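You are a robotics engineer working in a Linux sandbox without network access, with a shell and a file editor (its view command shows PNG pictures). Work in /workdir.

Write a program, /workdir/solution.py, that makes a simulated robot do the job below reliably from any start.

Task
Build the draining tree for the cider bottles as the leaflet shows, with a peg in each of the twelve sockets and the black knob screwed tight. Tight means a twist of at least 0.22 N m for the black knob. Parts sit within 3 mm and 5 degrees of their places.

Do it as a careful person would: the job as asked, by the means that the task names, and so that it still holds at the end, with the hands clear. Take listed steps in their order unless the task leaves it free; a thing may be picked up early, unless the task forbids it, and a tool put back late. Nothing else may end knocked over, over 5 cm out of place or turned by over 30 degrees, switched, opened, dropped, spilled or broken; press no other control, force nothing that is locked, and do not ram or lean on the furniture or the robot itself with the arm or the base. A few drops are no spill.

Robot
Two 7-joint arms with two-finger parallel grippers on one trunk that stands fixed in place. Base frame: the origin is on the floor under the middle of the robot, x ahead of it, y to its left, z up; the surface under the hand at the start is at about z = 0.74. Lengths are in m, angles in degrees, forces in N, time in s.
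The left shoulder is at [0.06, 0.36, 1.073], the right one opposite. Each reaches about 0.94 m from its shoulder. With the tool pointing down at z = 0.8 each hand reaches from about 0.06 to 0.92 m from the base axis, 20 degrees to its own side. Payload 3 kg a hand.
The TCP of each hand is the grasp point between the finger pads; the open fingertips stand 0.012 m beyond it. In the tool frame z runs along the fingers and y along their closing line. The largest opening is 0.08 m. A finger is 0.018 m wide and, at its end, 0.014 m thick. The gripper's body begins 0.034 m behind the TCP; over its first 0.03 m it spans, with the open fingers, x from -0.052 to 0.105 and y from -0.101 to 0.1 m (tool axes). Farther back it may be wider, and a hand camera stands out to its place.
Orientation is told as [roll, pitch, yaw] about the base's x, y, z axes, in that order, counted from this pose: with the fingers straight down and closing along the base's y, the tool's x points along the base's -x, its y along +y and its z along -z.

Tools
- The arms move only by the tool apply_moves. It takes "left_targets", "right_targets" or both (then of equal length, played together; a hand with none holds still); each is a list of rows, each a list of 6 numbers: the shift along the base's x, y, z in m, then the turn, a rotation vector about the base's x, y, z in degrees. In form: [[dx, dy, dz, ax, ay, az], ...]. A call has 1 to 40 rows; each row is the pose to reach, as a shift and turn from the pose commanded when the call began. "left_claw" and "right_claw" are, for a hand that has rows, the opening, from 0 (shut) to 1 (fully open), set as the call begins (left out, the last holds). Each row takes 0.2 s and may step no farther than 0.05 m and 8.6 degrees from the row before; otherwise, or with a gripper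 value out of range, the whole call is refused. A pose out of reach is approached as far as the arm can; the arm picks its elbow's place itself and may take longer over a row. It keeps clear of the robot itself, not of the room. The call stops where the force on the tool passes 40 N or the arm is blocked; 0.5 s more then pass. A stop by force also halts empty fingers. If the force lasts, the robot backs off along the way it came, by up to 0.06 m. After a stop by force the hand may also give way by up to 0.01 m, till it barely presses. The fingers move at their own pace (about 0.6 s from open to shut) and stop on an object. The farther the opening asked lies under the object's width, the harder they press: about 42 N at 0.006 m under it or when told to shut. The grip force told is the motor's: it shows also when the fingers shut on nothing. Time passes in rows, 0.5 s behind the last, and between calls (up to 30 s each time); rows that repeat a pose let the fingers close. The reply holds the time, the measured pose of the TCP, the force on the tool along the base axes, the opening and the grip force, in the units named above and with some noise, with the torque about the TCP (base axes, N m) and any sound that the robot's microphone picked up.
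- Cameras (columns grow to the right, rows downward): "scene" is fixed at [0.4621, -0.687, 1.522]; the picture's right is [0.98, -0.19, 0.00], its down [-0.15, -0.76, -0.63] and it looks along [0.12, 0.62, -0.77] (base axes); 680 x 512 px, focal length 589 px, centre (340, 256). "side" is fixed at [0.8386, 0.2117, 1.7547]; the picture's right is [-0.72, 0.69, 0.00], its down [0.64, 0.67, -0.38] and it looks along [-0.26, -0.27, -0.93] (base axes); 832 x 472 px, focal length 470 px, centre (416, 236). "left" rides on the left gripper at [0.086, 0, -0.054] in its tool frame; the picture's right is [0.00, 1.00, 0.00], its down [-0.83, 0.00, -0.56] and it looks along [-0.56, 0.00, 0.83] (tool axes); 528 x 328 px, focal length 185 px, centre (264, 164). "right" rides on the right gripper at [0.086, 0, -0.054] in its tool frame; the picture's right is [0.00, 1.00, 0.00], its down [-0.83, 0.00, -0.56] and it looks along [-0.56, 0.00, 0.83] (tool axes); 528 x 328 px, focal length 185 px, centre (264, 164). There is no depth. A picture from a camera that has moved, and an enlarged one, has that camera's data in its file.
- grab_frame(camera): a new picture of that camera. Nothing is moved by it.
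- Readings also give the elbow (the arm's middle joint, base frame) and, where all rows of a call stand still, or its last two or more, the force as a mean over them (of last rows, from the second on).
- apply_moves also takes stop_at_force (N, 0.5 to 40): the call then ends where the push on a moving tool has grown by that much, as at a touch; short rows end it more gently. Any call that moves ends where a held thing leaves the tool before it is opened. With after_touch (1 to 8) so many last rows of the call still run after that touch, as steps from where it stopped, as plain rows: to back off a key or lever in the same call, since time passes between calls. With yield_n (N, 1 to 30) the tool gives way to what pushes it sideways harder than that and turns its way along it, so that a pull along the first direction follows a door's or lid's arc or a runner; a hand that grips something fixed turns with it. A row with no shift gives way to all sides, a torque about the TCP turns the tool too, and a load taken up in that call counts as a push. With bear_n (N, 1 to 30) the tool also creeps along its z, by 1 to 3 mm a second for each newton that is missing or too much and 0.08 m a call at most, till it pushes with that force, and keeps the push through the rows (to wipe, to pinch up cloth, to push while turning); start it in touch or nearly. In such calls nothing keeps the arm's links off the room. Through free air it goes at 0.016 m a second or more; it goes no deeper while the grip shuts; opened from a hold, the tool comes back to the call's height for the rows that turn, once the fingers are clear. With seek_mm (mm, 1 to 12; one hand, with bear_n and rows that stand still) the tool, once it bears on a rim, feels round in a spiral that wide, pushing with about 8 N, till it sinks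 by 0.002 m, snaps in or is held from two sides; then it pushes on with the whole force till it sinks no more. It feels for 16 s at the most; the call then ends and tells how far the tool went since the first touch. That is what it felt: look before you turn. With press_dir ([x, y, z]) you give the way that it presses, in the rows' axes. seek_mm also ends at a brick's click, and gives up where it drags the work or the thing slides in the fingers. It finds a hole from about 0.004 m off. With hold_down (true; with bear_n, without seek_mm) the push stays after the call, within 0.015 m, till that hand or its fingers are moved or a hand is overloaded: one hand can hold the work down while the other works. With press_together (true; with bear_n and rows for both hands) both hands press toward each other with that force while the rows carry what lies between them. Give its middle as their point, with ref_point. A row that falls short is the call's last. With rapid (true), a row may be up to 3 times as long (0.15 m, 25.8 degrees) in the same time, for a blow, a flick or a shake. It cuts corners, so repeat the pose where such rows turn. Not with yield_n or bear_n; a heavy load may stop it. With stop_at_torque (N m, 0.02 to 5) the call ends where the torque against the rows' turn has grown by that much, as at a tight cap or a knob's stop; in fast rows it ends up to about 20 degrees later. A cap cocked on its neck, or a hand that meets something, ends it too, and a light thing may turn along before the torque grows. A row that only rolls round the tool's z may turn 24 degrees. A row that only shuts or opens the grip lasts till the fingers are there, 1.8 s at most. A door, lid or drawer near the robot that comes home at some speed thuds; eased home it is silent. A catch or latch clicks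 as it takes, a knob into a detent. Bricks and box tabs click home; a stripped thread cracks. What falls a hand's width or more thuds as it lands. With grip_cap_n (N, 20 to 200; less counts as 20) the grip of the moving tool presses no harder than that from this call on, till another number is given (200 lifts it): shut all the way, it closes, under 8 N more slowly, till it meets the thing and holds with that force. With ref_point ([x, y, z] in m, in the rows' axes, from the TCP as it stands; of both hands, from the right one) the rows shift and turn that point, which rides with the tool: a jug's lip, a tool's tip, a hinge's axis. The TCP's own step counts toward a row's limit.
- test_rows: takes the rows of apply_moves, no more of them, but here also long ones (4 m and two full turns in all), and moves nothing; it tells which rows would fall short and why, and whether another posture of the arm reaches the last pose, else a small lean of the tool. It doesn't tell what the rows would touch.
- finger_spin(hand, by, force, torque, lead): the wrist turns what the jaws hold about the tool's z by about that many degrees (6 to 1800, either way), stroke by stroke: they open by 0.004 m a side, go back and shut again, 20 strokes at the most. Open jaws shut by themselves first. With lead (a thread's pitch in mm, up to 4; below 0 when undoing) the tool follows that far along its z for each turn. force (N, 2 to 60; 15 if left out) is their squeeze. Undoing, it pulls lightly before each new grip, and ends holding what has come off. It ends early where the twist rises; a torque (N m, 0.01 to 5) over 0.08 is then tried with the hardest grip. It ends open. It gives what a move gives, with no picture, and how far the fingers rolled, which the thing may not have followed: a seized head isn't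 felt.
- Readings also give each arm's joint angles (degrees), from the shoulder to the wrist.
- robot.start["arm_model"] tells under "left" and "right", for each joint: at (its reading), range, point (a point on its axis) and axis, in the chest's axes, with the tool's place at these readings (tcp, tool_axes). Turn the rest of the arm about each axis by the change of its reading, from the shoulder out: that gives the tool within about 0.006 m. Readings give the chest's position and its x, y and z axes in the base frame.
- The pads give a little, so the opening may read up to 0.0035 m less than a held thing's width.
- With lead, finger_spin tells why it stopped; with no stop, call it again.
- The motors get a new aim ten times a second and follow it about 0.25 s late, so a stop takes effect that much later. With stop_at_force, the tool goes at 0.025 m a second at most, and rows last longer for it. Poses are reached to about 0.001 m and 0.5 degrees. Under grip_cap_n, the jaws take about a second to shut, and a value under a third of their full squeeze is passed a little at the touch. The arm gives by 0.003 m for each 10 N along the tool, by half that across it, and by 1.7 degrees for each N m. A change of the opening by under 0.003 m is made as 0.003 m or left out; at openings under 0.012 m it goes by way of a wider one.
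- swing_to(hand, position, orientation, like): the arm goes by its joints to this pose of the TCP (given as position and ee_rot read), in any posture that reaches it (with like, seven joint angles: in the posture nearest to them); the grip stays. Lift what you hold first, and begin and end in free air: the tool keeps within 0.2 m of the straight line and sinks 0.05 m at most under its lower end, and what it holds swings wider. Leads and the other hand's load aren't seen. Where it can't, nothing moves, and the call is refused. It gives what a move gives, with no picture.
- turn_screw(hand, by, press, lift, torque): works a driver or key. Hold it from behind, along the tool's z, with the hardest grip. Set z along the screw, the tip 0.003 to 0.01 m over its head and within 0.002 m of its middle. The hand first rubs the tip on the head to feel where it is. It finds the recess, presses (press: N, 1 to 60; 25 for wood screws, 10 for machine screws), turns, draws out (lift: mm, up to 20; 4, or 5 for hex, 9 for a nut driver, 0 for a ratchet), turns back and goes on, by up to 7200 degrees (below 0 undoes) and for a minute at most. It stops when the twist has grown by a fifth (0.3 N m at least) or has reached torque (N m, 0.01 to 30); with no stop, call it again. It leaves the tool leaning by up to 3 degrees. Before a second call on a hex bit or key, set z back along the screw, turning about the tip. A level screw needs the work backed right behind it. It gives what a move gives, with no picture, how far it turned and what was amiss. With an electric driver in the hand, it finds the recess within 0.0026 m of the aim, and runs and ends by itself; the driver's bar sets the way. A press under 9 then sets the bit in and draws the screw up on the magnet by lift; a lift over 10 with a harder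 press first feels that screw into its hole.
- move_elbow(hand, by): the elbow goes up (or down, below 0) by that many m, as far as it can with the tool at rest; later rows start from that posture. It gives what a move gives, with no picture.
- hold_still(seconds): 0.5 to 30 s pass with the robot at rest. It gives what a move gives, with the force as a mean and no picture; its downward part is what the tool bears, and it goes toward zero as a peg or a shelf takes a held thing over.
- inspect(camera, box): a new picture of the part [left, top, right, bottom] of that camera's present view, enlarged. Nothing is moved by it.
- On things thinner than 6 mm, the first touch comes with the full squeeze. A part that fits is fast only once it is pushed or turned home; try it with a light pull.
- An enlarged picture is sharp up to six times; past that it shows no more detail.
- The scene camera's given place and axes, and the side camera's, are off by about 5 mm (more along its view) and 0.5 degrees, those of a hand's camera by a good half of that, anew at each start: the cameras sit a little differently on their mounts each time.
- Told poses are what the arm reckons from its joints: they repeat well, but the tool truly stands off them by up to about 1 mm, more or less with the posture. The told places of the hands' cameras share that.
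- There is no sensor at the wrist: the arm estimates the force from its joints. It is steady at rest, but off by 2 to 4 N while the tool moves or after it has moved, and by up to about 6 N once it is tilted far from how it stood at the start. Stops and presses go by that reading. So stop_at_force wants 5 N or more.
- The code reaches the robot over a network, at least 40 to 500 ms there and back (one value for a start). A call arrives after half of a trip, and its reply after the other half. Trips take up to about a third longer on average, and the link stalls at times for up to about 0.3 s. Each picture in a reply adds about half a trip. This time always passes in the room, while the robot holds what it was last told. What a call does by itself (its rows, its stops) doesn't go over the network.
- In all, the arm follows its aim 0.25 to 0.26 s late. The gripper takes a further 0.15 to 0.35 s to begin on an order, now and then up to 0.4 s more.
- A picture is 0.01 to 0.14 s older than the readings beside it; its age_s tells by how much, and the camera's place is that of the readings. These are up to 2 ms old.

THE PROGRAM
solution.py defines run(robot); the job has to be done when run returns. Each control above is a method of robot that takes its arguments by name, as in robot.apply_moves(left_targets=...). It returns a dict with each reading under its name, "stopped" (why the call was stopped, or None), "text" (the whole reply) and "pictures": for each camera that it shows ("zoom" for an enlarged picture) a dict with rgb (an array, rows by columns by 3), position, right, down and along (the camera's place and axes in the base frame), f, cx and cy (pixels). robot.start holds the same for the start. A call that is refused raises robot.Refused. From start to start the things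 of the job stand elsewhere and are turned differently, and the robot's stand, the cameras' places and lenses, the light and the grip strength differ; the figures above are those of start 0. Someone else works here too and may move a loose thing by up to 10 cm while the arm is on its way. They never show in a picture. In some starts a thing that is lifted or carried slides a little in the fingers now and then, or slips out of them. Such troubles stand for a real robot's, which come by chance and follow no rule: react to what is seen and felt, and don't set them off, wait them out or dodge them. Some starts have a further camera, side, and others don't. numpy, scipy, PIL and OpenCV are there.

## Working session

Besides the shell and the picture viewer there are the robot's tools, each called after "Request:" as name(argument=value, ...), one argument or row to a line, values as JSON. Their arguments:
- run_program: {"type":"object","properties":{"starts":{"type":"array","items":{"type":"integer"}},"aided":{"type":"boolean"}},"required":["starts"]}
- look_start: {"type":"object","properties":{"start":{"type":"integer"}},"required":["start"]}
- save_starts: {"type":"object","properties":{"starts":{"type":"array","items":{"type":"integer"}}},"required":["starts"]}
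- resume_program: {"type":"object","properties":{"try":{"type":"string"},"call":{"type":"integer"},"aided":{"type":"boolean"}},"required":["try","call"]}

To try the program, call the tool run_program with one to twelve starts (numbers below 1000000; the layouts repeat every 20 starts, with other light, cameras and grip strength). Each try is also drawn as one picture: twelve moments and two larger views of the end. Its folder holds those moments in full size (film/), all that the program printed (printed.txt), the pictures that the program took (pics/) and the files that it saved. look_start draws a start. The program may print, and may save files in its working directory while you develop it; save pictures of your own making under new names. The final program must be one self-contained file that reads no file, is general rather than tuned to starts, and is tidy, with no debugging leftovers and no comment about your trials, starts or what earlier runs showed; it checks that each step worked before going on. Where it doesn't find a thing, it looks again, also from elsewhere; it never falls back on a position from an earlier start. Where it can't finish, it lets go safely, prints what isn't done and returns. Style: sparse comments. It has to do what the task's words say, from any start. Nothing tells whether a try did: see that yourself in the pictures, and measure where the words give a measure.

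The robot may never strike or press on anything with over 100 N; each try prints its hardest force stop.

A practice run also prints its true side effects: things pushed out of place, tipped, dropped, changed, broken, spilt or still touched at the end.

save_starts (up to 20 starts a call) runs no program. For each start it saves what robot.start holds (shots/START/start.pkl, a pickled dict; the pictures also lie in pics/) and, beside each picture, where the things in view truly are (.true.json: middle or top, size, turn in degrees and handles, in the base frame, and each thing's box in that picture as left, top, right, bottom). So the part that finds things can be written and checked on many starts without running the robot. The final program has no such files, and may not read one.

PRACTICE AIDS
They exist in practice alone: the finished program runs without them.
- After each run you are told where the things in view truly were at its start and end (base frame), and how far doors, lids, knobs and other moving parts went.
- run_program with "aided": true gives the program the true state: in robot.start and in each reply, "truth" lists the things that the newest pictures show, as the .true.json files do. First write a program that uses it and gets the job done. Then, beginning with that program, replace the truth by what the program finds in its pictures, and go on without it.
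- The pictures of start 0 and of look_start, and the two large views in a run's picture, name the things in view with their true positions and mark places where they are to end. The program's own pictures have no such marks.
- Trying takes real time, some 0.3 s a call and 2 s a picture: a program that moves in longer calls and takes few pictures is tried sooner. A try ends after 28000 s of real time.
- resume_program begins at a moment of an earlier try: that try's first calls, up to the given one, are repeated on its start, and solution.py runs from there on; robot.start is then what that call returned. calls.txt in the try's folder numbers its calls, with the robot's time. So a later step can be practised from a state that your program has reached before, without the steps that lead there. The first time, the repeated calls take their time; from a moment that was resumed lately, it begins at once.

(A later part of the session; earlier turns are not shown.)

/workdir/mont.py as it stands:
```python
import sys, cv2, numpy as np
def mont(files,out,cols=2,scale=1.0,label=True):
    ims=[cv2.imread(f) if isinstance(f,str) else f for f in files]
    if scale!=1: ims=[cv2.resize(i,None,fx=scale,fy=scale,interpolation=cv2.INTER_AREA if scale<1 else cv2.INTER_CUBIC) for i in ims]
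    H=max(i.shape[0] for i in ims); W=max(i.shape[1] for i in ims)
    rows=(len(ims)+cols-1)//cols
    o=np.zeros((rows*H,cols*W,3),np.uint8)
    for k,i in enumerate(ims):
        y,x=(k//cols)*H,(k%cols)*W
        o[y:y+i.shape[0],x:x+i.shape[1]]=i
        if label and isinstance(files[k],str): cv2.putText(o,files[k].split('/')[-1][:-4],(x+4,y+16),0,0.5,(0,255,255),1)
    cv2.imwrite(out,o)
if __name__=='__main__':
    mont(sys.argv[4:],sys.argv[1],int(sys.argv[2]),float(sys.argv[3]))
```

Request:
run_program(
  starts=[90,91,92,93,94,95,96,97,98,99,100,101],
)

```text
start 90: the program ran to its end; ended at 765 s after 372 calls; force stops 0; side effects: none; picture: runs/038_start90/film.png
truly, at the start (base frame, m): enamel drip dish middle [0.525, 0.085, 0.856], turned -4.0 degrees; six-socket hub middle [0.724, 0.225, 0.773], turned 88.0 degrees; tree peg middle [0.466, 0.393, 0.799], turned -78.0 degrees; tree peg middle [0.476, 0.346, 0.799], turned -78.0 degrees; tree peg middle [0.487, 0.3, 0.799], turned -78.0 degrees; tree peg middle [0.513, 0.403, 0.799], turned -78.0 degrees; tree peg middle [0.523, 0.357, 0.799], turned -78.0 degrees; tree peg middle [0.533, 0.31, 0.799], turned -78.0 degrees; six-socket hub middle [0.722, -0.193, 0.773], turned -15.0 degrees; tree peg middle [0.438, -0.119, 0.799], turned -90.0 degrees; tree peg middle [0.438, -0.167, 0.799], turned -90.0 degrees; tree peg middle [0.438, -0.215, 0.799], turned -90.0 degrees; tree peg middle [0.486, -0.119, 0.799], turned -90.0 degrees; tree peg middle [0.486, -0.167, 0.799], turned -90.0 degrees; tree peg middle [0.486, -0.215, 0.799], turned -90.0 degrees; blue spacer middle [0.409, 0.383, 0.762], turned -78.0 degrees
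truly, at the end (base frame, m): enamel drip dish middle [0.525, 0.085, 0.856], turned -4.0 degrees; six-socket hub middle [0.525, 0.085, 0.914], turned 57.0 degrees; tree peg middle [0.472, 0.088, 0.935], turned 140.0 degrees; tree peg middle [0.553, 0.129, 0.935], turned -93.0 degrees; tree peg middle [0.57, 0.056, 0.824], turned -147.0 degrees; tree peg middle [0.479, 0.062, 0.824], turned 164.0 degrees; tree peg middle [0.573, 0.108, 0.824], turned -49.0 degrees; tree peg middle [0.577, 0.082, 0.935], turned -135.0 degrees; six-socket hub middle [0.526, 0.085, 0.803], turned -34.0 degrees; tree peg middle [0.548, 0.038, 0.935], turned -61.0 degrees; tree peg middle [0.496, 0.041, 0.935], turned -88.0 degrees; tree peg middle [0.501, 0.132, 0.935], turned 20.0 degrees; tree peg middle [0.482, 0.114, 0.824], turned -69.0 degrees; tree peg middle [0.523, 0.032, 0.824], turned -114.0 degrees; tree peg middle [0.529, 0.137, 0.824], turned -27.0 degrees; blue spacer middle [0.525, 0.085, 0.858], turned -107.0 degrees
the hub has slipped out of the fingers; trying again

start 91: the program ran to its end; ended at 818 s after 373 calls; force stops 0; side effects: none; picture: runs/038_start91/film.png
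truly, at the start (base frame, m): enamel drip dish middle [0.75, 0.006, 0.856], turned 97.0 degrees; six-socket hub middle [0.786, 0.245, 0.773], turned 136.0 degrees; tree peg middle [0.511, 0.293, 0.799], turned -101.0 degrees; tree peg middle [0.502, 0.246, 0.799], turned -101.0 degrees; tree peg middle [0.492, 0.199, 0.799], turned -101.0 degrees; tree peg middle [0.558, 0.284, 0.799], turned -101.0 degrees; tree peg middle [0.549, 0.237, 0.799], turned -101.0 degrees; tree peg middle [0.539, 0.19, 0.799], turned -101.0 degrees; six-socket hub middle [0.822, -0.233, 0.773], turned 135.0 degrees; tree peg middle [0.553, -0.173, 0.799], turned -119.0 degrees; tree peg middle [0.53, -0.215, 0.799], turned -119.0 degrees; tree peg middle [0.507, -0.257, 0.799], turned -119.0 degrees; tree peg middle [0.595, -0.196, 0.799], turned -119.0 degrees; tree peg middle [0.572, -0.238, 0.799], turned -119.0 degrees; tree peg middle [0.549, -0.28, 0.799], turned -119.0 degrees; blue spacer middle [0.579, 0.007, 0.762], turned 50.0 degrees
truly, at the end (base frame, m): enamel drip dish middle [0.75, 0.006, 0.856], turned 97.0 degrees; six-socket hub middle [0.75, 0.006, 0.803], turned 148.0 degrees; tree peg middle [0.797, 0.031, 0.824], turned -103.0 degrees; tree peg middle [0.725, 0.052, 0.935], turned -24.0 degrees; tree peg middle [0.697, 0.007, 0.935], turned -146.0 degrees; tree peg middle [0.752, 0.059, 0.824], turned -85.0 degrees; tree peg middle [0.704, -0.018, 0.824], turned -61.0 degrees; tree peg middle [0.777, 0.05, 0.935], turned -84.0 degrees; six-socket hub middle [0.75, 0.006, 0.914], turned 178.0 degrees; tree peg middle [0.722, -0.039, 0.935], turned -170.0 degrees; tree peg middle [0.774, -0.04, 0.935], turned -127.0 degrees; tree peg middle [0.795, -0.022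, 0.824], turned -120.0 degrees; tree peg middle [0.706, 0.034, 0.824], turned -48.0 degrees; tree peg middle [0.802, 0.004, 0.935], turned 180.0 degrees; tree peg middle [0.749, -0.046, 0.824], turned -92.0 degrees; blue spacer middle [0.75, 0.007, 0.858], turned 112.0 degrees

start 92: the program ran to its end; ended at 926 s after 395 calls; force stops 0; side effects: none; picture: runs/038_start92/film.png
truly, at the start (base frame, m): enamel drip dish middle [0.668, 0.006, 0.856], turned -77.0 degrees; six-socket hub middle [0.766, 0.224, 0.773], turned -7.0 degrees; tree peg middle [0.568, 0.282, 0.799], turned -90.0 degrees; tree peg middle [0.567, 0.234, 0.799], turned -90.0 degrees; tree peg middle [0.567, 0.186, 0.799], turned -90.0 degrees; tree peg middle [0.616, 0.282, 0.799], turned -90.0 degrees; tree peg middle [0.615, 0.234, 0.799], turned -90.0 degrees; tree peg middle [0.615, 0.186, 0.799], turned -90.0 degrees; six-socket hub middle [0.891, -0.266, 0.773], turned 11.0 degrees; tree peg middle [0.606, -0.176, 0.799], turned -81.0 degrees; tree peg middle [0.614, -0.223, 0.799], turned -81.0 degrees; tree peg middle [0.621, -0.27, 0.799], turned -81.0 degrees; tree peg middle [0.653, -0.168, 0.799], turned -81.0 degrees; tree peg middle [0.661, -0.215, 0.799], turned -81.0 degrees; tree peg middle [0.669, -0.263, 0.799], turned -81.0 degrees; blue spacer middle [0.499, 0.229, 0.762], turned -85.0 degrees
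truly, at the end (base frame, m): enamel drip dish middle [0.668, 0.006, 0.856], turned -77.0 degrees; six-socket hub middle [0.668, 0.005, 0.803], turned -29.0 degrees; tree peg middle [0.713, 0.033, 0.824], turned -59.0 degrees; tree peg middle [0.693, 0.051, 0.935], turned -85.0 degrees; tree peg middle [0.623, -0.021, 0.824], turned -129.0 degrees; tree peg middle [0.622, 0.031, 0.824], turned -45.0 degrees; tree peg middle [0.642, -0.041, 0.935], turned -113.0 degrees; tree peg middle [0.694, -0.04, 0.935], turned -163.0 degrees; six-socket hub middle [0.668, 0.005, 0.914], turned 61.0 degrees; tree peg middle [0.669, -0.047, 0.824], turned -69.0 degrees; tree peg middle [0.641, 0.05, 0.935], turned -167.0 degrees; tree peg middle [0.714, -0.02, 0.824], turned -119.0 degrees; tree peg middle [0.667, 0.058, 0.824], turned -43.0 degrees; tree peg middle [0.615, 0.005, 0.935], turned 26.0 degrees; tree peg middle [0.72, 0.006, 0.935], turned -90.0 degrees; blue spacer middle [0.668, 0.006, 0.858], turned -100.0 degrees
the peg has slipped out of the fingers; trying again

start 93: the program ran to its end; ended at 789 s after 387 calls; force stops 0; side effects: none; picture: runs/038_start93/film.png
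truly, at the start (base frame, m): enamel drip dish middle [0.49, 0.119, 0.856], turned -84.0 degrees; six-socket hub middle [0.601, 0.361, 0.773], turned -170.0 degrees; tree peg middle [0.416, 0.472, 0.799], turned -59.0 degrees; tree peg middle [0.441, 0.431, 0.799], turned -59.0 degrees; tree peg middle [0.466, 0.39, 0.799], turned -59.0 degrees; tree peg middle [0.458, 0.497, 0.799], turned -59.0 degrees; tree peg middle [0.482, 0.456, 0.799], turned -59.0 degrees; tree peg middle [0.507, 0.414, 0.799], turned -59.0 degrees; six-socket hub middle [0.329, -0.066, 0.773], turned 179.0 degrees; tree peg middle [0.433, -0.077, 0.799], turned -99.0 degrees; tree peg middle [0.426, -0.125, 0.799], turned -99.0 degrees; tree peg middle [0.419, -0.172, 0.799], turned -99.0 degrees; tree peg middle [0.481, -0.085, 0.799], turned -99.0 degrees; tree peg middle [0.473, -0.132, 0.799], turned -99.0 degrees; tree peg middle [0.466, -0.18, 0.799], turned -99.0 degrees; blue spacer middle [0.619, 0.453, 0.762], turned -31.0 degrees
truly, at the end (base frame, m): enamel drip dish middle [0.49, 0.119, 0.856], turned -84.0 degrees; six-socket hub middle [0.491, 0.119, 0.803], turned -153.0 degrees; tree peg middle [0.437, 0.122, 0.935], turned -134.0 degrees; tree peg middle [0.462, 0.075, 0.935], turned -103.0 degrees; tree peg middle [0.518, 0.163, 0.935], turned -75.0 degrees; tree peg middle [0.542, 0.117, 0.935], turned -82.0 degrees; tree peg middle [0.535, 0.09, 0.824], turned -45.0 degrees; tree peg middle [0.489, 0.067, 0.824], turned -142.0 degrees; six-socket hub middle [0.49, 0.119, 0.914], turned -122.0 degrees; tree peg middle [0.514, 0.073, 0.935], turned -22.0 degrees; tree peg middle [0.447, 0.148, 0.824], turned -49.0 degrees; tree peg middle [0.466, 0.166, 0.935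], turned -143.0 degrees; tree peg middle [0.444, 0.096, 0.824], turned 140.0 degrees; tree peg middle [0.493, 0.172, 0.824], turned 38.0 degrees; tree peg middle [0.538, 0.143, 0.824], turned -61.0 degrees; blue spacer middle [0.49, 0.119, 0.858], turned -91.0 degrees
the washer has slipped out of the fingers; trying again
the fingers met something on their way to the washer; trying again

start 94: the program ran to its end; ended at 886 s after 351 calls; force stops 0; side effects: none; picture: runs/038_start94/film.png
truly, at the start (base frame, m): enamel drip dish middle [0.562, 0.185, 0.856], turned -92.0 degrees; six-socket hub middle [0.757, 0.161, 0.773], turned 48.0 degrees; tree peg middle [0.541, 0.431, 0.799], turned -51.0 degrees; tree peg middle [0.571, 0.393, 0.799], turned -51.0 degrees; tree peg middle [0.601, 0.356, 0.799], turned -51.0 degrees; tree peg middle [0.579, 0.461, 0.799], turned -51.0 degrees; tree peg middle [0.609, 0.423, 0.799], turned -51.0 degrees; tree peg middle [0.639, 0.386, 0.799], turned -51.0 degrees; six-socket hub middle [0.747, -0.03, 0.773], turned -112.0 degrees; tree peg middle [0.499, -0.007, 0.799], turned -111.0 degrees; tree peg middle [0.481, -0.052, 0.799], turned -111.0 degrees; tree peg middle [0.464, -0.097, 0.799], turned -111.0 degrees; tree peg middle [0.543, -0.024, 0.799], turned -111.0 degrees; tree peg middle [0.526, -0.069, 0.799], turned -111.0 degrees; tree peg middle [0.509, -0.114, 0.799], turned -111.0 degrees; blue spacer middle [0.733, 0.553, 0.762], turned 51.0 degrees
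truly, at the end (base frame, m): enamel drip dish middle [0.562, 0.185, 0.856], turned -92.0 degrees; six-socket hub middle [0.562, 0.185, 0.914], turned -2.0 degrees; tree peg middle [0.607, 0.157, 0.824], turned -69.0 degrees; tree peg middle [0.516, 0.161, 0.824], turned 165.0 degrees; tree peg middle [0.565, 0.238, 0.824], turned -11.0 degrees; tree peg middle [0.614, 0.183, 0.935], turned -126.0 degrees; tree peg middle [0.586, 0.138, 0.935], turned -71.0 degrees; tree peg middle [0.51, 0.187, 0.935], turned -103.0 degrees; six-socket hub middle [0.563, 0.185, 0.803], turned -92.0 degrees; tree peg middle [0.59, 0.229, 0.935], turned -19.0 degrees; tree peg middle [0.534, 0.14, 0.935], turned -140.0 degrees; tree peg middle [0.538, 0.231, 0.935], turned 17.0 degrees; tree peg middle [0.518, 0.213, 0.824], turned -24.0 degrees; tree peg middle [0.56, 0.133, 0.824], turned -102.0 degrees; tree peg middle [0.609, 0.21, 0.824], turned -62.0 degrees; blue spacer middle [0.562, 0.185, 0.858], turned 50.0 degrees

start 95: the program ran to its end; ended at 767 s after 367 calls; force stops 0; side effects: none; picture: runs/038_start95/film.png
truly, at the start (base frame, m): enamel drip dish middle [0.527, 0.006, 0.856], turned 39.0 degrees; six-socket hub middle [0.605, 0.236, 0.773], turned 69.0 degrees; tree peg middle [0.452, 0.347, 0.799], turned -102.0 degrees; tree peg middle [0.442, 0.3, 0.799], turned -102.0 degrees; tree peg middle [0.432, 0.254, 0.799], turned -102.0 degrees; tree peg middle [0.499, 0.337, 0.799], turned -102.0 degrees; tree peg middle [0.489, 0.29, 0.799], turned -102.0 degrees; tree peg middle [0.479, 0.243, 0.799], turned -102.0 degrees; six-socket hub middle [0.573, -0.46, 0.773], turned 152.0 degrees; tree peg middle [0.46, -0.262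, 0.799], turned -69.0 degrees; tree peg middle [0.477, -0.307, 0.799], turned -69.0 degrees; tree peg middle [0.494, -0.351, 0.799], turned -69.0 degrees; tree peg middle [0.505, -0.245, 0.799], turned -69.0 degrees; tree peg middle [0.522, -0.289, 0.799], turned -69.0 degrees; tree peg middle [0.539, -0.334, 0.799], turned -69.0 degrees; blue spacer middle [0.651, 0.366, 0.762], turned -78.0 degrees
truly, at the end (base frame, m): enamel drip dish middle [0.471, 0.045, 0.856], turned 39.0 degrees; six-socket hub middle [0.471, 0.045, 0.803], turned 89.0 degrees; tree peg middle [0.418, 0.045, 0.935], turned -53.0 degrees; tree peg middle [0.496, -0.001, 0.935], turned -174.0 degrees; tree peg middle [0.497, 0.089, 0.935], turned -69.0 degrees; tree peg middle [0.517, 0.07, 0.824], turned -60.0 degrees; tree peg middle [0.47, -0.008, 0.824], turned -133.0 degrees; tree peg middle [0.425, 0.02, 0.824], turned 78.0 degrees; six-socket hub middle [0.47, 0.044, 0.914], turned 179.0 degrees; tree peg middle [0.443, 0.0, 0.935], turned -67.0 degrees; tree peg middle [0.445, 0.09, 0.935], turned 6.0 degrees; tree peg middle [0.523, 0.044, 0.935], turned -50.0 degrees; tree peg middle [0.516, 0.017, 0.824], turned -11.0 degrees; tree peg middle [0.472, 0.097, 0.824], turned -3.0 degrees; tree peg middle [0.427, 0.072, 0.824], turned 18.0 degrees; blue spacer middle [0.47, 0.045, 0.858], turned -139.0 degrees

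start 96: the program ran to its end; ended at 925 s after 475 calls; force stops 0; side effects: none; picture: runs/038_start96/film.png
truly, at the start (base frame, m): enamel drip dish middle [0.568, 0.127, 0.856], turned -94.0 degrees; six-socket hub middle [0.714, 0.343, 0.773], turned -92.0 degrees; tree peg middle [0.571, 0.423, 0.799], turned -98.0 degrees; tree peg middle [0.564, 0.376, 0.799], turned -98.0 degrees; tree peg middle [0.557, 0.328, 0.799], turned -98.0 degrees; tree peg middle [0.618, 0.416, 0.799], turned -98.0 degrees; tree peg middle [0.611, 0.369, 0.799], turned -98.0 degrees; tree peg middle [0.604, 0.321, 0.799], turned -98.0 degrees; six-socket hub middle [0.605, -0.059, 0.773], turned 105.0 degrees; tree peg middle [0.388, -0.071, 0.799], turned -87.0 degrees; tree peg middle [0.391, -0.119, 0.799], turned -87.0 degrees; tree peg middle [0.393, -0.167, 0.799], turned -87.0 degrees; tree peg middle [0.436, -0.069, 0.799], turned -87.0 degrees; tree peg middle [0.438, -0.117, 0.799], turned -87.0 degrees; tree peg middle [0.441, -0.165, 0.799], turned -87.0 degrees; blue spacer middle [0.621, 0.516, 0.762], turned 170.0 degrees
truly, at the end (base frame, m): enamel drip dish middle [0.568, 0.127, 0.856], turned -94.0 degrees; six-socket hub middle [0.568, 0.127, 0.803], turned -87.0 degrees; tree peg middle [0.571, 0.423, 0.799], turned -98.0 degrees; tree peg middle [0.564, 0.376, 0.799], turned -98.0 degrees; tree peg middle [0.524, 0.098, 0.824], turned -131.0 degrees; tree peg middle [0.571, 0.075, 0.824], turned -178.0 degrees; tree peg middle [0.615, 0.103, 0.824], turned -135.0 degrees; tree peg middle [0.604, 0.321, 0.799], turned -98.0 degrees; six-socket hub middle [0.545, 0.011, 0.773], turned -140.0 degrees; tree peg middle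 [0.388, -0.071, 0.799], turned -87.0 degrees; tree peg middle [0.391, -0.119, 0.799], turned -87.0 degrees; tree peg middle [0.393, -0.167, 0.799], turned -87.0 degrees; tree peg middle [0.566, 0.179, 0.824], turned 51.0 degrees; tree peg middle [0.522, 0.151, 0.824], turned -67.0 degrees; tree peg middle [0.612, 0.155, 0.824], turned -8.0 degrees; blue spacer middle [0.567, 0.128, 0.858], turned 137.0 degrees
the hub has slipped out of the fingers; trying again
the spacer has slipped out of the fingers; trying again
Stopped: no hub could be put in. Not done: the upper hub, the washer, the knob, the upper pegs. 6 of the 12 pegs are in.

start 97: the program ran to its end; ended at 804 s after 347 calls; force stops 0; side effects: none; picture: runs/038_start97/film.png
truly, at the start (base frame, m): enamel drip dish middle [0.621, 0.054, 0.856], turned 78.0 degrees; six-socket hub middle [0.344, 0.196, 0.773], turned 44.0 degrees; tree peg middle [0.537, 0.403, 0.799], turned -88.0 degrees; tree peg middle [0.539, 0.355, 0.799], turned -88.0 degrees; tree peg middle [0.541, 0.307, 0.799], turned -88.0 degrees; tree peg middle [0.585, 0.405, 0.799], turned -88.0 degrees; tree peg middle [0.587, 0.357, 0.799], turned -88.0 degrees; tree peg middle [0.589, 0.309, 0.799], turned -88.0 degrees; six-socket hub middle [0.645, -0.311, 0.773], turned -158.0 degrees; tree peg middle [0.377, -0.095, 0.799], turned -95.0 degrees; tree peg middle [0.373, -0.143, 0.799], turned -95.0 degrees; tree peg middle [0.369, -0.191, 0.799], turned -95.0 degrees; tree peg middle [0.425, -0.1, 0.799], turned -95.0 degrees; tree peg middle [0.421, -0.147, 0.799], turned -95.0 degrees; tree peg middle [0.416, -0.195, 0.799], turned -95.0 degrees; blue spacer middle [0.415, 0.317, 0.762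], turned -28.0 degrees
truly, at the end (base frame, m): enamel drip dish middle [0.621, 0.054, 0.856], turned 78.0 degrees; six-socket hub middle [0.622, 0.054, 0.803], turned 90.0 degrees; tree peg middle [0.622, 0.107, 0.824], turned -90.0 degrees; tree peg middle [0.648, 0.099, 0.935], turned -73.0 degrees; tree peg middle [0.668, 0.028, 0.824], turned -143.0 degrees; tree peg middle [0.668, 0.08, 0.824], turned -37.0 degrees; tree peg middle [0.596, 0.1, 0.935], turned -127.0 degrees; tree peg middle [0.674, 0.054, 0.935], turned -116.0 degrees; six-socket hub middle [0.622, 0.054, 0.914], turned -120.0 degrees; tree peg middle [0.648, 0.009, 0.935], turned -161.0 degrees; tree peg middle [0.569, 0.054, 0.935], turned -106.0 degrees; tree peg middle [0.595, 0.009, 0.935], turned -73.0 degrees; tree peg middle [0.577, 0.028, 0.824], turned -149.0 degrees; tree peg middle [0.576, 0.08, 0.824], turned 130.0 degrees; tree peg middle [0.622, 0.002, 0.824], turned -130.0 degrees; blue spacer middle [0.621, 0.054, 0.858], turned -74.0 degrees

start 98: the program ran to its end; ended at 796 s after 359 calls; force stops 0; side effects: none; picture: runs/038_start98/film.png
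truly, at the start (base frame, m): enamel drip dish middle [0.441, 0.064, 0.856], turned 94.0 degrees; six-socket hub middle [0.633, 0.466, 0.773], turned -127.0 degrees; tree peg middle [0.442, 0.346, 0.799], turned -102.0 degrees; tree peg middle [0.433, 0.299, 0.799], turned -102.0 degrees; tree peg middle [0.423, 0.252, 0.799], turned -102.0 degrees; tree peg middle [0.489, 0.336, 0.799], turned -102.0 degrees; tree peg middle [0.48, 0.289, 0.799], turned -102.0 degrees; tree peg middle [0.47, 0.242, 0.799], turned -102.0 degrees; six-socket hub middle [0.667, 0.004, 0.773], turned -56.0 degrees; tree peg middle [0.444, -0.139, 0.799], turned -81.0 degrees; tree peg middle [0.451, -0.187, 0.799], turned -81.0 degrees; tree peg middle [0.459, -0.234, 0.799], turned -81.0 degrees; tree peg middle [0.491, -0.132, 0.799], turned -81.0 degrees; tree peg middle [0.499, -0.179, 0.799], turned -81.0 degrees; tree peg middle [0.506, -0.227, 0.799], turned -81.0 degrees; blue spacer middle [0.419, 0.471, 0.762], turned 148.0 degrees
truly, at the end (base frame, m): enamel drip dish middle [0.413, 0.0, 0.856], turned 93.0 degrees; six-socket hub middle [0.413, 0.0, 0.803], turned -152.0 degrees; tree peg middle [0.385, -0.044, 0.935], turned 158.0 degrees; tree peg middle [0.441, 0.044, 0.935], turned -101.0 degrees; tree peg middle [0.437, -0.046, 0.935], turned -176.0 degrees; tree peg middle [0.458, -0.028, 0.824], turned -73.0 degrees; tree peg middle [0.415, 0.053, 0.824], turned -91.0 degrees; tree peg middle [0.367, -0.025, 0.824], turned 130.0 degrees; six-socket hub middle [0.413, 0.0, 0.914], turned -63.0 degrees; tree peg middle [0.465, -0.003, 0.935], turned -131.0 degrees; tree peg middle [0.389, 0.047, 0.935], turned -42.0 degrees; tree peg middle [0.369, 0.028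, 0.824], turned 46.0 degrees; tree peg middle [0.361, 0.002, 0.935], turned -54.0 degrees; tree peg middle [0.412, -0.052, 0.824], turned -49.0 degrees; tree peg middle [0.46, 0.025, 0.824], turned -14.0 degrees; blue spacer middle [0.413, 0.001, 0.858], turned 103.0 degrees

start 99: the program ran to its end; ended at 821 s after 337 calls; force stops 0; side effects: none; picture: runs/038_start99/film.png
truly, at the start (base frame, m): enamel drip dish middle [0.473, 0.097, 0.856], turned -106.0 degrees; six-socket hub middle [0.637, 0.324, 0.773], turned 134.0 degrees; tree peg middle [0.422, 0.422, 0.799], turned -104.0 degrees; tree peg middle [0.411, 0.376, 0.799], turned -104.0 degrees; tree peg middle [0.4, 0.329, 0.799], turned -104.0 degrees; tree peg middle [0.469, 0.411, 0.799], turned -104.0 degrees; tree peg middle [0.458, 0.364, 0.799], turned -104.0 degrees; tree peg middle [0.446, 0.318, 0.799], turned -104.0 degrees; six-socket hub middle [0.576, -0.121, 0.773], turned -103.0 degrees; tree peg middle [0.351, -0.117, 0.799], turned -115.0 degrees; tree peg middle [0.331, -0.161, 0.799], turned -115.0 degrees; tree peg middle [0.31, -0.204, 0.799], turned -115.0 degrees; tree peg middle [0.394, -0.138, 0.799], turned -115.0 degrees; tree peg middle [0.374, -0.181, 0.799], turned -115.0 degrees; tree peg middle [0.354, -0.225, 0.799], turned -115.0 degrees; blue spacer middle [0.667, 0.485, 0.762], turned 110.0 degrees
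truly, at the end (base frame, m): enamel drip dish middle [0.473, 0.097, 0.856], turned -106.0 degrees; six-socket hub middle [0.474, 0.097, 0.803], turned 91.0 degrees; tree peg middle [0.448, 0.052, 0.935], turned -139.0 degrees; tree peg middle [0.446, 0.143, 0.935], turned -136.0 degrees; tree peg middle [0.421, 0.096, 0.935], turned -137.0 degrees; tree peg middle [0.52, 0.072, 0.824], turned -121.0 degrees; tree peg middle [0.429, 0.07, 0.824], turned 119.0 degrees; tree peg middle [0.428, 0.123, 0.824], turned -96.0 degrees; six-socket hub middle [0.473, 0.098, 0.914], turned -119.0 degrees; tree peg middle [0.525, 0.099, 0.935], turned -20.0 degrees; tree peg middle [0.5, 0.053, 0.935], turned -39.0 degrees; tree peg middle [0.498, 0.144, 0.935], turned -4.0 degrees; tree peg middle [0.475, 0.045, 0.824], turned -138.0 degrees; tree peg middle [0.472, 0.15, 0.824], turned -22.0 degrees; tree peg middle [0.519, 0.124, 0.824], turned -10.0 degrees; blue spacer middle [0.473, 0.097, 0.858], turned 48.0 degrees

start 100: the program ran to its end; ended at 804 s after 343 calls; force stops 0; side effects: none; picture: runs/038_start100/film.png
truly, at the start (base frame, m): enamel drip dish middle [0.602, -0.019, 0.856], turned -72.0 degrees; six-socket hub middle [0.75, 0.197, 0.773], turned 104.0 degrees; tree peg middle [0.598, 0.29, 0.799], turned -111.0 degrees; tree peg middle [0.581, 0.245, 0.799], turned -111.0 degrees; tree peg middle [0.564, 0.201, 0.799], turned -111.0 degrees; tree peg middle [0.643, 0.273, 0.799], turned -111.0 degrees; tree peg middle [0.626, 0.228, 0.799], turned -111.0 degrees; tree peg middle [0.608, 0.183, 0.799], turned -111.0 degrees; six-socket hub middle [0.782, -0.366, 0.773], turned 152.0 degrees; tree peg middle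 [0.477, -0.2, 0.799], turned -96.0 degrees; tree peg middle [0.472, -0.248, 0.799], turned -96.0 degrees; tree peg middle [0.467, -0.295, 0.799], turned -96.0 degrees; tree peg middle [0.525, -0.205, 0.799], turned -96.0 degrees; tree peg middle [0.52, -0.253, 0.799], turned -96.0 degrees; tree peg middle [0.514, -0.3, 0.799], turned -96.0 degrees; blue spacer middle [0.412, 0.372, 0.762], turned 160.0 degrees
truly, at the end (base frame, m): enamel drip dish middle [0.602, -0.019, 0.856], turned -72.0 degrees; six-socket hub middle [0.602, -0.02, 0.803], turned 87.0 degrees; tree peg middle [0.63, 0.024, 0.935], turned -88.0 degrees; tree peg middle [0.654, -0.022, 0.935], turned -116.0 degrees; tree peg middle [0.605, 0.033, 0.824], turned -87.0 degrees; tree peg middle [0.549, -0.018, 0.935], turned 159.0 degrees; tree peg middle [0.574, -0.064, 0.935], turned -163.0 degrees; tree peg middle [0.649, 0.005, 0.824], turned -52.0 degrees; six-socket hub middle [0.602, -0.02, 0.914], turned 178.0 degrees; tree peg middle [0.577, 0.026, 0.935], turned -115.0 degrees; tree peg middle [0.556, -0.044, 0.824], turned 128.0 degrees; tree peg middle [0.626, -0.066, 0.935], turned -108.0 degrees; tree peg middle [0.6, -0.072, 0.824], turned -159.0 degrees; tree peg middle [0.558, 0.009, 0.824], turned -67.0 degrees; tree peg middle [0.647, -0.048, 0.824], turned -122.0 degrees; blue spacer middle [0.601, -0.019, 0.858], turned 130.0 degrees

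start 101: the program ran to its end; ended at 773 s after 338 calls; force stops 0; side effects: none; picture: runs/038_start101/film.png
truly, at the start (base frame, m): enamel drip dish middle [0.5, 0.054, 0.856], turned -117.0 degrees; six-socket hub middle [0.703, 0.317, 0.773], turned -52.0 degrees; tree peg middle [0.532, 0.372, 0.799], turned -92.0 degrees; tree peg middle [0.531, 0.324, 0.799], turned -92.0 degrees; tree peg middle [0.529, 0.276, 0.799], turned -92.0 degrees; tree peg middle [0.58, 0.371, 0.799], turned -92.0 degrees; tree peg middle [0.579, 0.323, 0.799], turned -92.0 degrees; tree peg middle [0.577, 0.275, 0.799], turned -92.0 degrees; six-socket hub middle [0.662, -0.205, 0.773], turned -22.0 degrees; tree peg middle [0.487, -0.204, 0.799], turned -89.0 degrees; tree peg middle [0.487, -0.252, 0.799], turned -89.0 degrees; tree peg middle [0.488, -0.3, 0.799], turned -89.0 degrees; tree peg middle [0.535, -0.203, 0.799], turned -89.0 degrees; tree peg middle [0.535, -0.251, 0.799], turned -89.0 degrees; tree peg middle [0.536, -0.299, 0.799], turned -89.0 degrees; blue spacer middle [0.359, 0.238, 0.762], turned 32.0 degrees
truly, at the end (base frame, m): enamel drip dish middle [0.5, 0.054, 0.856], turned -117.0 degrees; six-socket hub middle [0.501, 0.054, 0.803], turned -93.0 degrees; tree peg middle [0.528, 0.098, 0.935], turned -57.0 degrees; tree peg middle [0.545, 0.025, 0.824], turned -53.0 degrees; tree peg middle [0.454, 0.03, 0.824], turned 127.0 degrees; tree peg middle [0.523, 0.007, 0.935], turned -81.0 degrees; tree peg middle [0.503, 0.106, 0.824], turned -27.0 degrees; tree peg middle [0.471, 0.009, 0.935], turned -143.0 degrees; six-socket hub middle [0.5, 0.054, 0.914], turned -3.0 degrees; tree peg middle [0.552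, 0.051, 0.935], turned -81.0 degrees; tree peg middle [0.447, 0.056, 0.935], turned 155.0 degrees; tree peg middle [0.476, 0.1, 0.935], turned 6.0 degrees; tree peg middle [0.498, 0.001, 0.824], turned -113.0 degrees; tree peg middle [0.547, 0.078, 0.824], turned -45.0 degrees; tree peg middle [0.457, 0.082, 0.824], turned 9.0 degrees; blue spacer middle [0.5, 0.054, 0.858], turned -25.0 degrees
```

View /workdir/runs/038_start96/film.png

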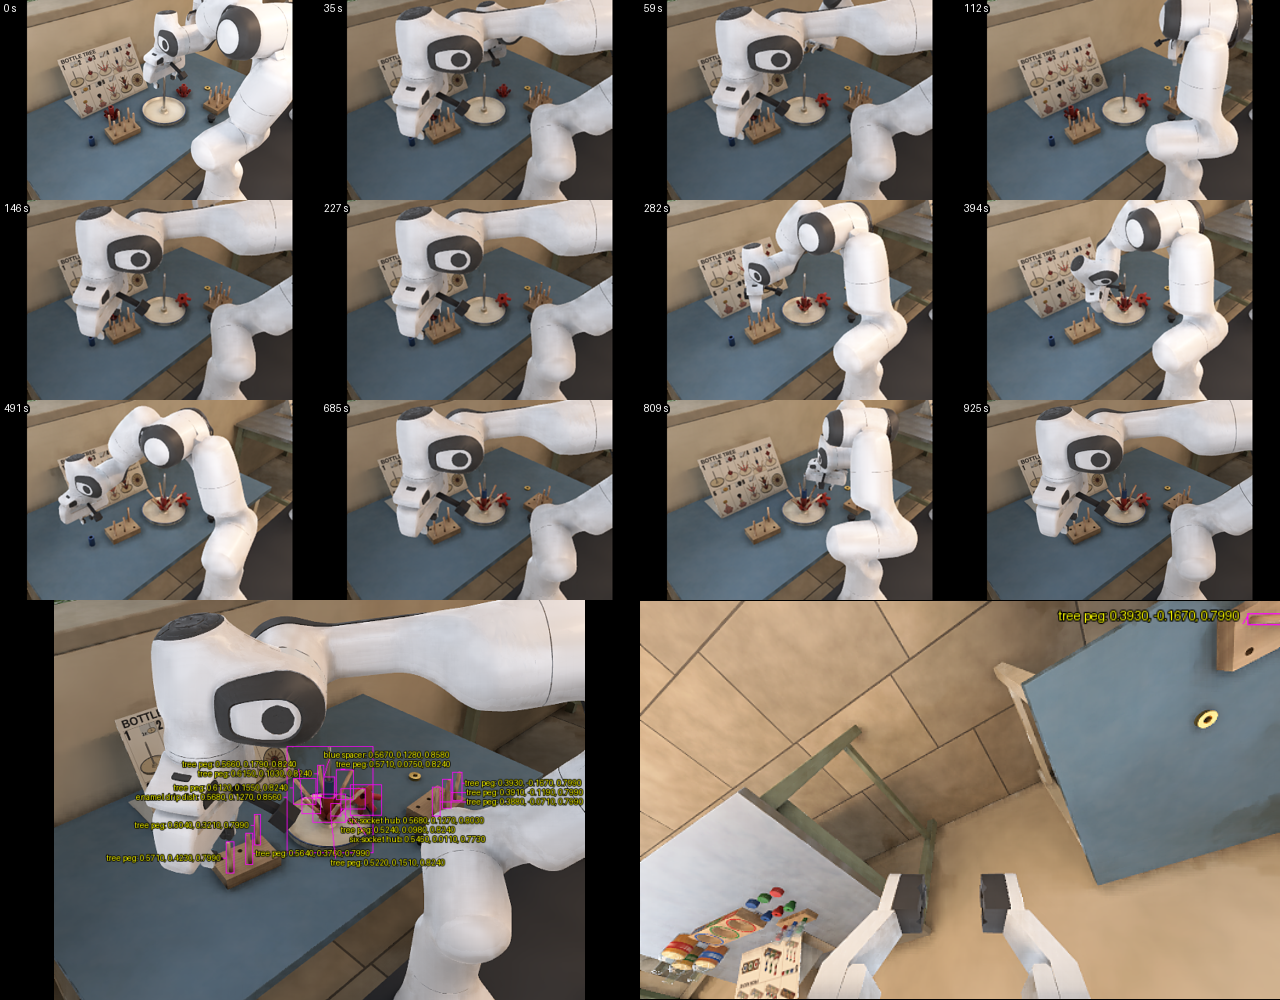

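```bash
cd /workdir; ls runs/038_start96; ls runs/038_start96/pics | wc -l; cat runs/038_start96/printed.txt; cut -c1-150 runs/038_start96/calls.txt | sed -n '1,60p'
```

```text
calls.txt
film
film.png
pics
printed.txt
solution.py
434
the hub has slipped out of the fingers; trying again
the spacer has slipped out of the fingers; trying again
Stopped: no hub could be put in. Not done: the upper hub, the washer, the knob, the upper pegs. 6 of the 12 pegs are in.
1 1.7 s apply_moves
2 3.2 s apply_moves
3 5.1 s swing_to
4 7.7 s swing_to
5 7.9 s grab_frame
6 8.9 s apply_moves
7 9.1 s inspect
8 9.7 s grab_frame
9 10.7 s apply_moves
10 10.9 s inspect
11 11.5 s grab_frame
12 11.8 s grab_frame
13 13.5 s inspect
14 17.7 s inspect
15 21.3 s inspect
16 22.9 s inspect
17 24.5 s inspect
18 25.1 s inspect
19 25.7 s inspect
20 26.2 s inspect
21 29.8 s swing_to
22 31.9 s swing_to
23 32.1 s inspect
24 35.3 s swing_to
25 35.5 s inspect
26 41.3 s swing_to
27 45.9 s swing_to
28 47.4 s apply_moves
29 47.6 s grab_frame
30 49.0 s apply_moves
31 49.2 s inspect
32 53.2 s apply_moves
33 54.5 s apply_moves
34 56.1 s apply_moves
35 58.1 s swing_to
36 59.4 s apply_moves
37 62.4 s swing_to
38 62.5 s inspect
39 65.7 s swing_to
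40 65.9 s inspect
41 69.5 s swing_to
42 72.0 s swing_to
43 75.2 s swing_to
44 75.3 s grab_frame
45 75.7 s inspect
46 76.0 s inspect
47 76.3 s inspect
48 76.6 s inspect
49 85.0 s swing_to
50 86.2 s swing_to
51 86.4 s inspect
52 90.2 s swing_to
53 92.4 s swing_to
54 92.6 s inspect
55 106.0 s swing_to
56 108.6 s swing_to
57 108.8 s inspect
58 111.9 s swing_to
59 113.4 s swing_to
60 113.6 s inspect
```

```bash
cd /workdir && ls runs/038_start96/pics | grep png | sed -n '14,60p' | tr '\n' ' '; echo; cut -c1-150 runs/038_start96/calls.txt | sed -n '60,130p' | awk '{printf "%s:%s:%s  ", $1,$2,$4}'
```

```text
019_zoom.png 021_zoom.png 022_zoom.png 023_zoom.png 024_zoom.png 028_zoom.png 031_zoom.png 037_right.png 039_zoom.png 048_zoom.png 051_zoom.png 056_left.png 057_zoom.png 058_zoom.png 059_zoom.png 060_zoom.png 064_zoom.png 068_zoom.png 072_zoom.png 076_zoom.png 080_zoom.png 084_zoom.png 091_right.png 092_zoom.png 093_zoom.png 094_zoom.png 095_zoom.png 098_zoom.png 101_zoom.png 106_left.png 107_zoom.png 108_zoom.png 109_zoom.png 110_zoom.png 114_right.png 115_zoom.png 116_zoom.png 117_zoom.png 118_zoom.png 122_left.png 123_zoom.png 124_zoom.png 125_zoom.png 126_zoom.png 130_right.png 131_zoom.png 132_zoom.png 
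60:113.6:inspect  61:123.1:swing_to  62:125.7:swing_to  63:125.9:inspect  64:128.8:swing_to  65:131.0:swing_to  66:131.2:inspect  67:138.3:swing_to  68:141.1:swing_to  69:142.2:swing_to  70:146.0:swing_to  71:146.2:grab_frame  72:146.5:inspect  73:146.8:inspect  74:147.1:inspect  75:147.4:inspect  76:156.2:swing_to  77:156.4:inspect  78:158.9:swing_to  79:163.2:swing_to  80:163.3:inspect  81:175.4:swing_to  82:176.9:swing_to  83:180.5:swing_to  84:180.7:grab_frame  85:180.9:inspect  86:181.3:inspect  87:181.6:inspect  88:181.9:inspect  89:188.7:swing_to  90:191.6:swing_to  91:191.8:grab_frame  92:192.0:inspect  93:192.3:inspect  94:192.7:inspect  95:192.9:inspect  96:200.0:swing_to  97:203.7:swing_to  98:203.9:grab_frame  99:204.2:inspect  100:204.5:inspect  101:204.8:inspect  102:205.1:inspect  103:212.4:swing_to  104:216.9:swing_to  105:217.1:grab_frame  106:217.4:inspect  107:217.7:inspect  108:218.0:inspect  109:218.3:inspect  110:226.5:swing_to  111:228.7:swing_to  112:228.9:grab_frame  113:229.2:inspect  114:229.5:inspect  115:229.8:inspect  116:230.1:inspect  117:236.1:swing_to  118:238.2:swing_to  119:238.4:grab_frame  120:238.7:inspect  121:239.0:inspect  122:239.3:inspect  123:239.6:inspect  124:247.9:swing_to  125:251.0:swing_to  126:252.5:apply_moves  127:252.7:grab_frame  128:254.1:apply_moves  129:254.3:inspect  130:259.1:apply_moves  
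```

```bash
cd /workdir && P=runs/038_start96/pics; python3 mont.py v/a.png 4 0.7 $P/037_right.png $P/039_zoom.png $P/048_zoom.png $P/051_zoom.png $P/056_left.png $P/064_zoom.png $P/068_zoom.png $P/072_zoom.png $P/076_zoom.png $P/080_zoom.png $P/084_zoom.png $P/091_right.png $P/098_zoom.png $P/101_zoom.png $P/106_left.png $P/114_right.png
```

```text
(no output)
```

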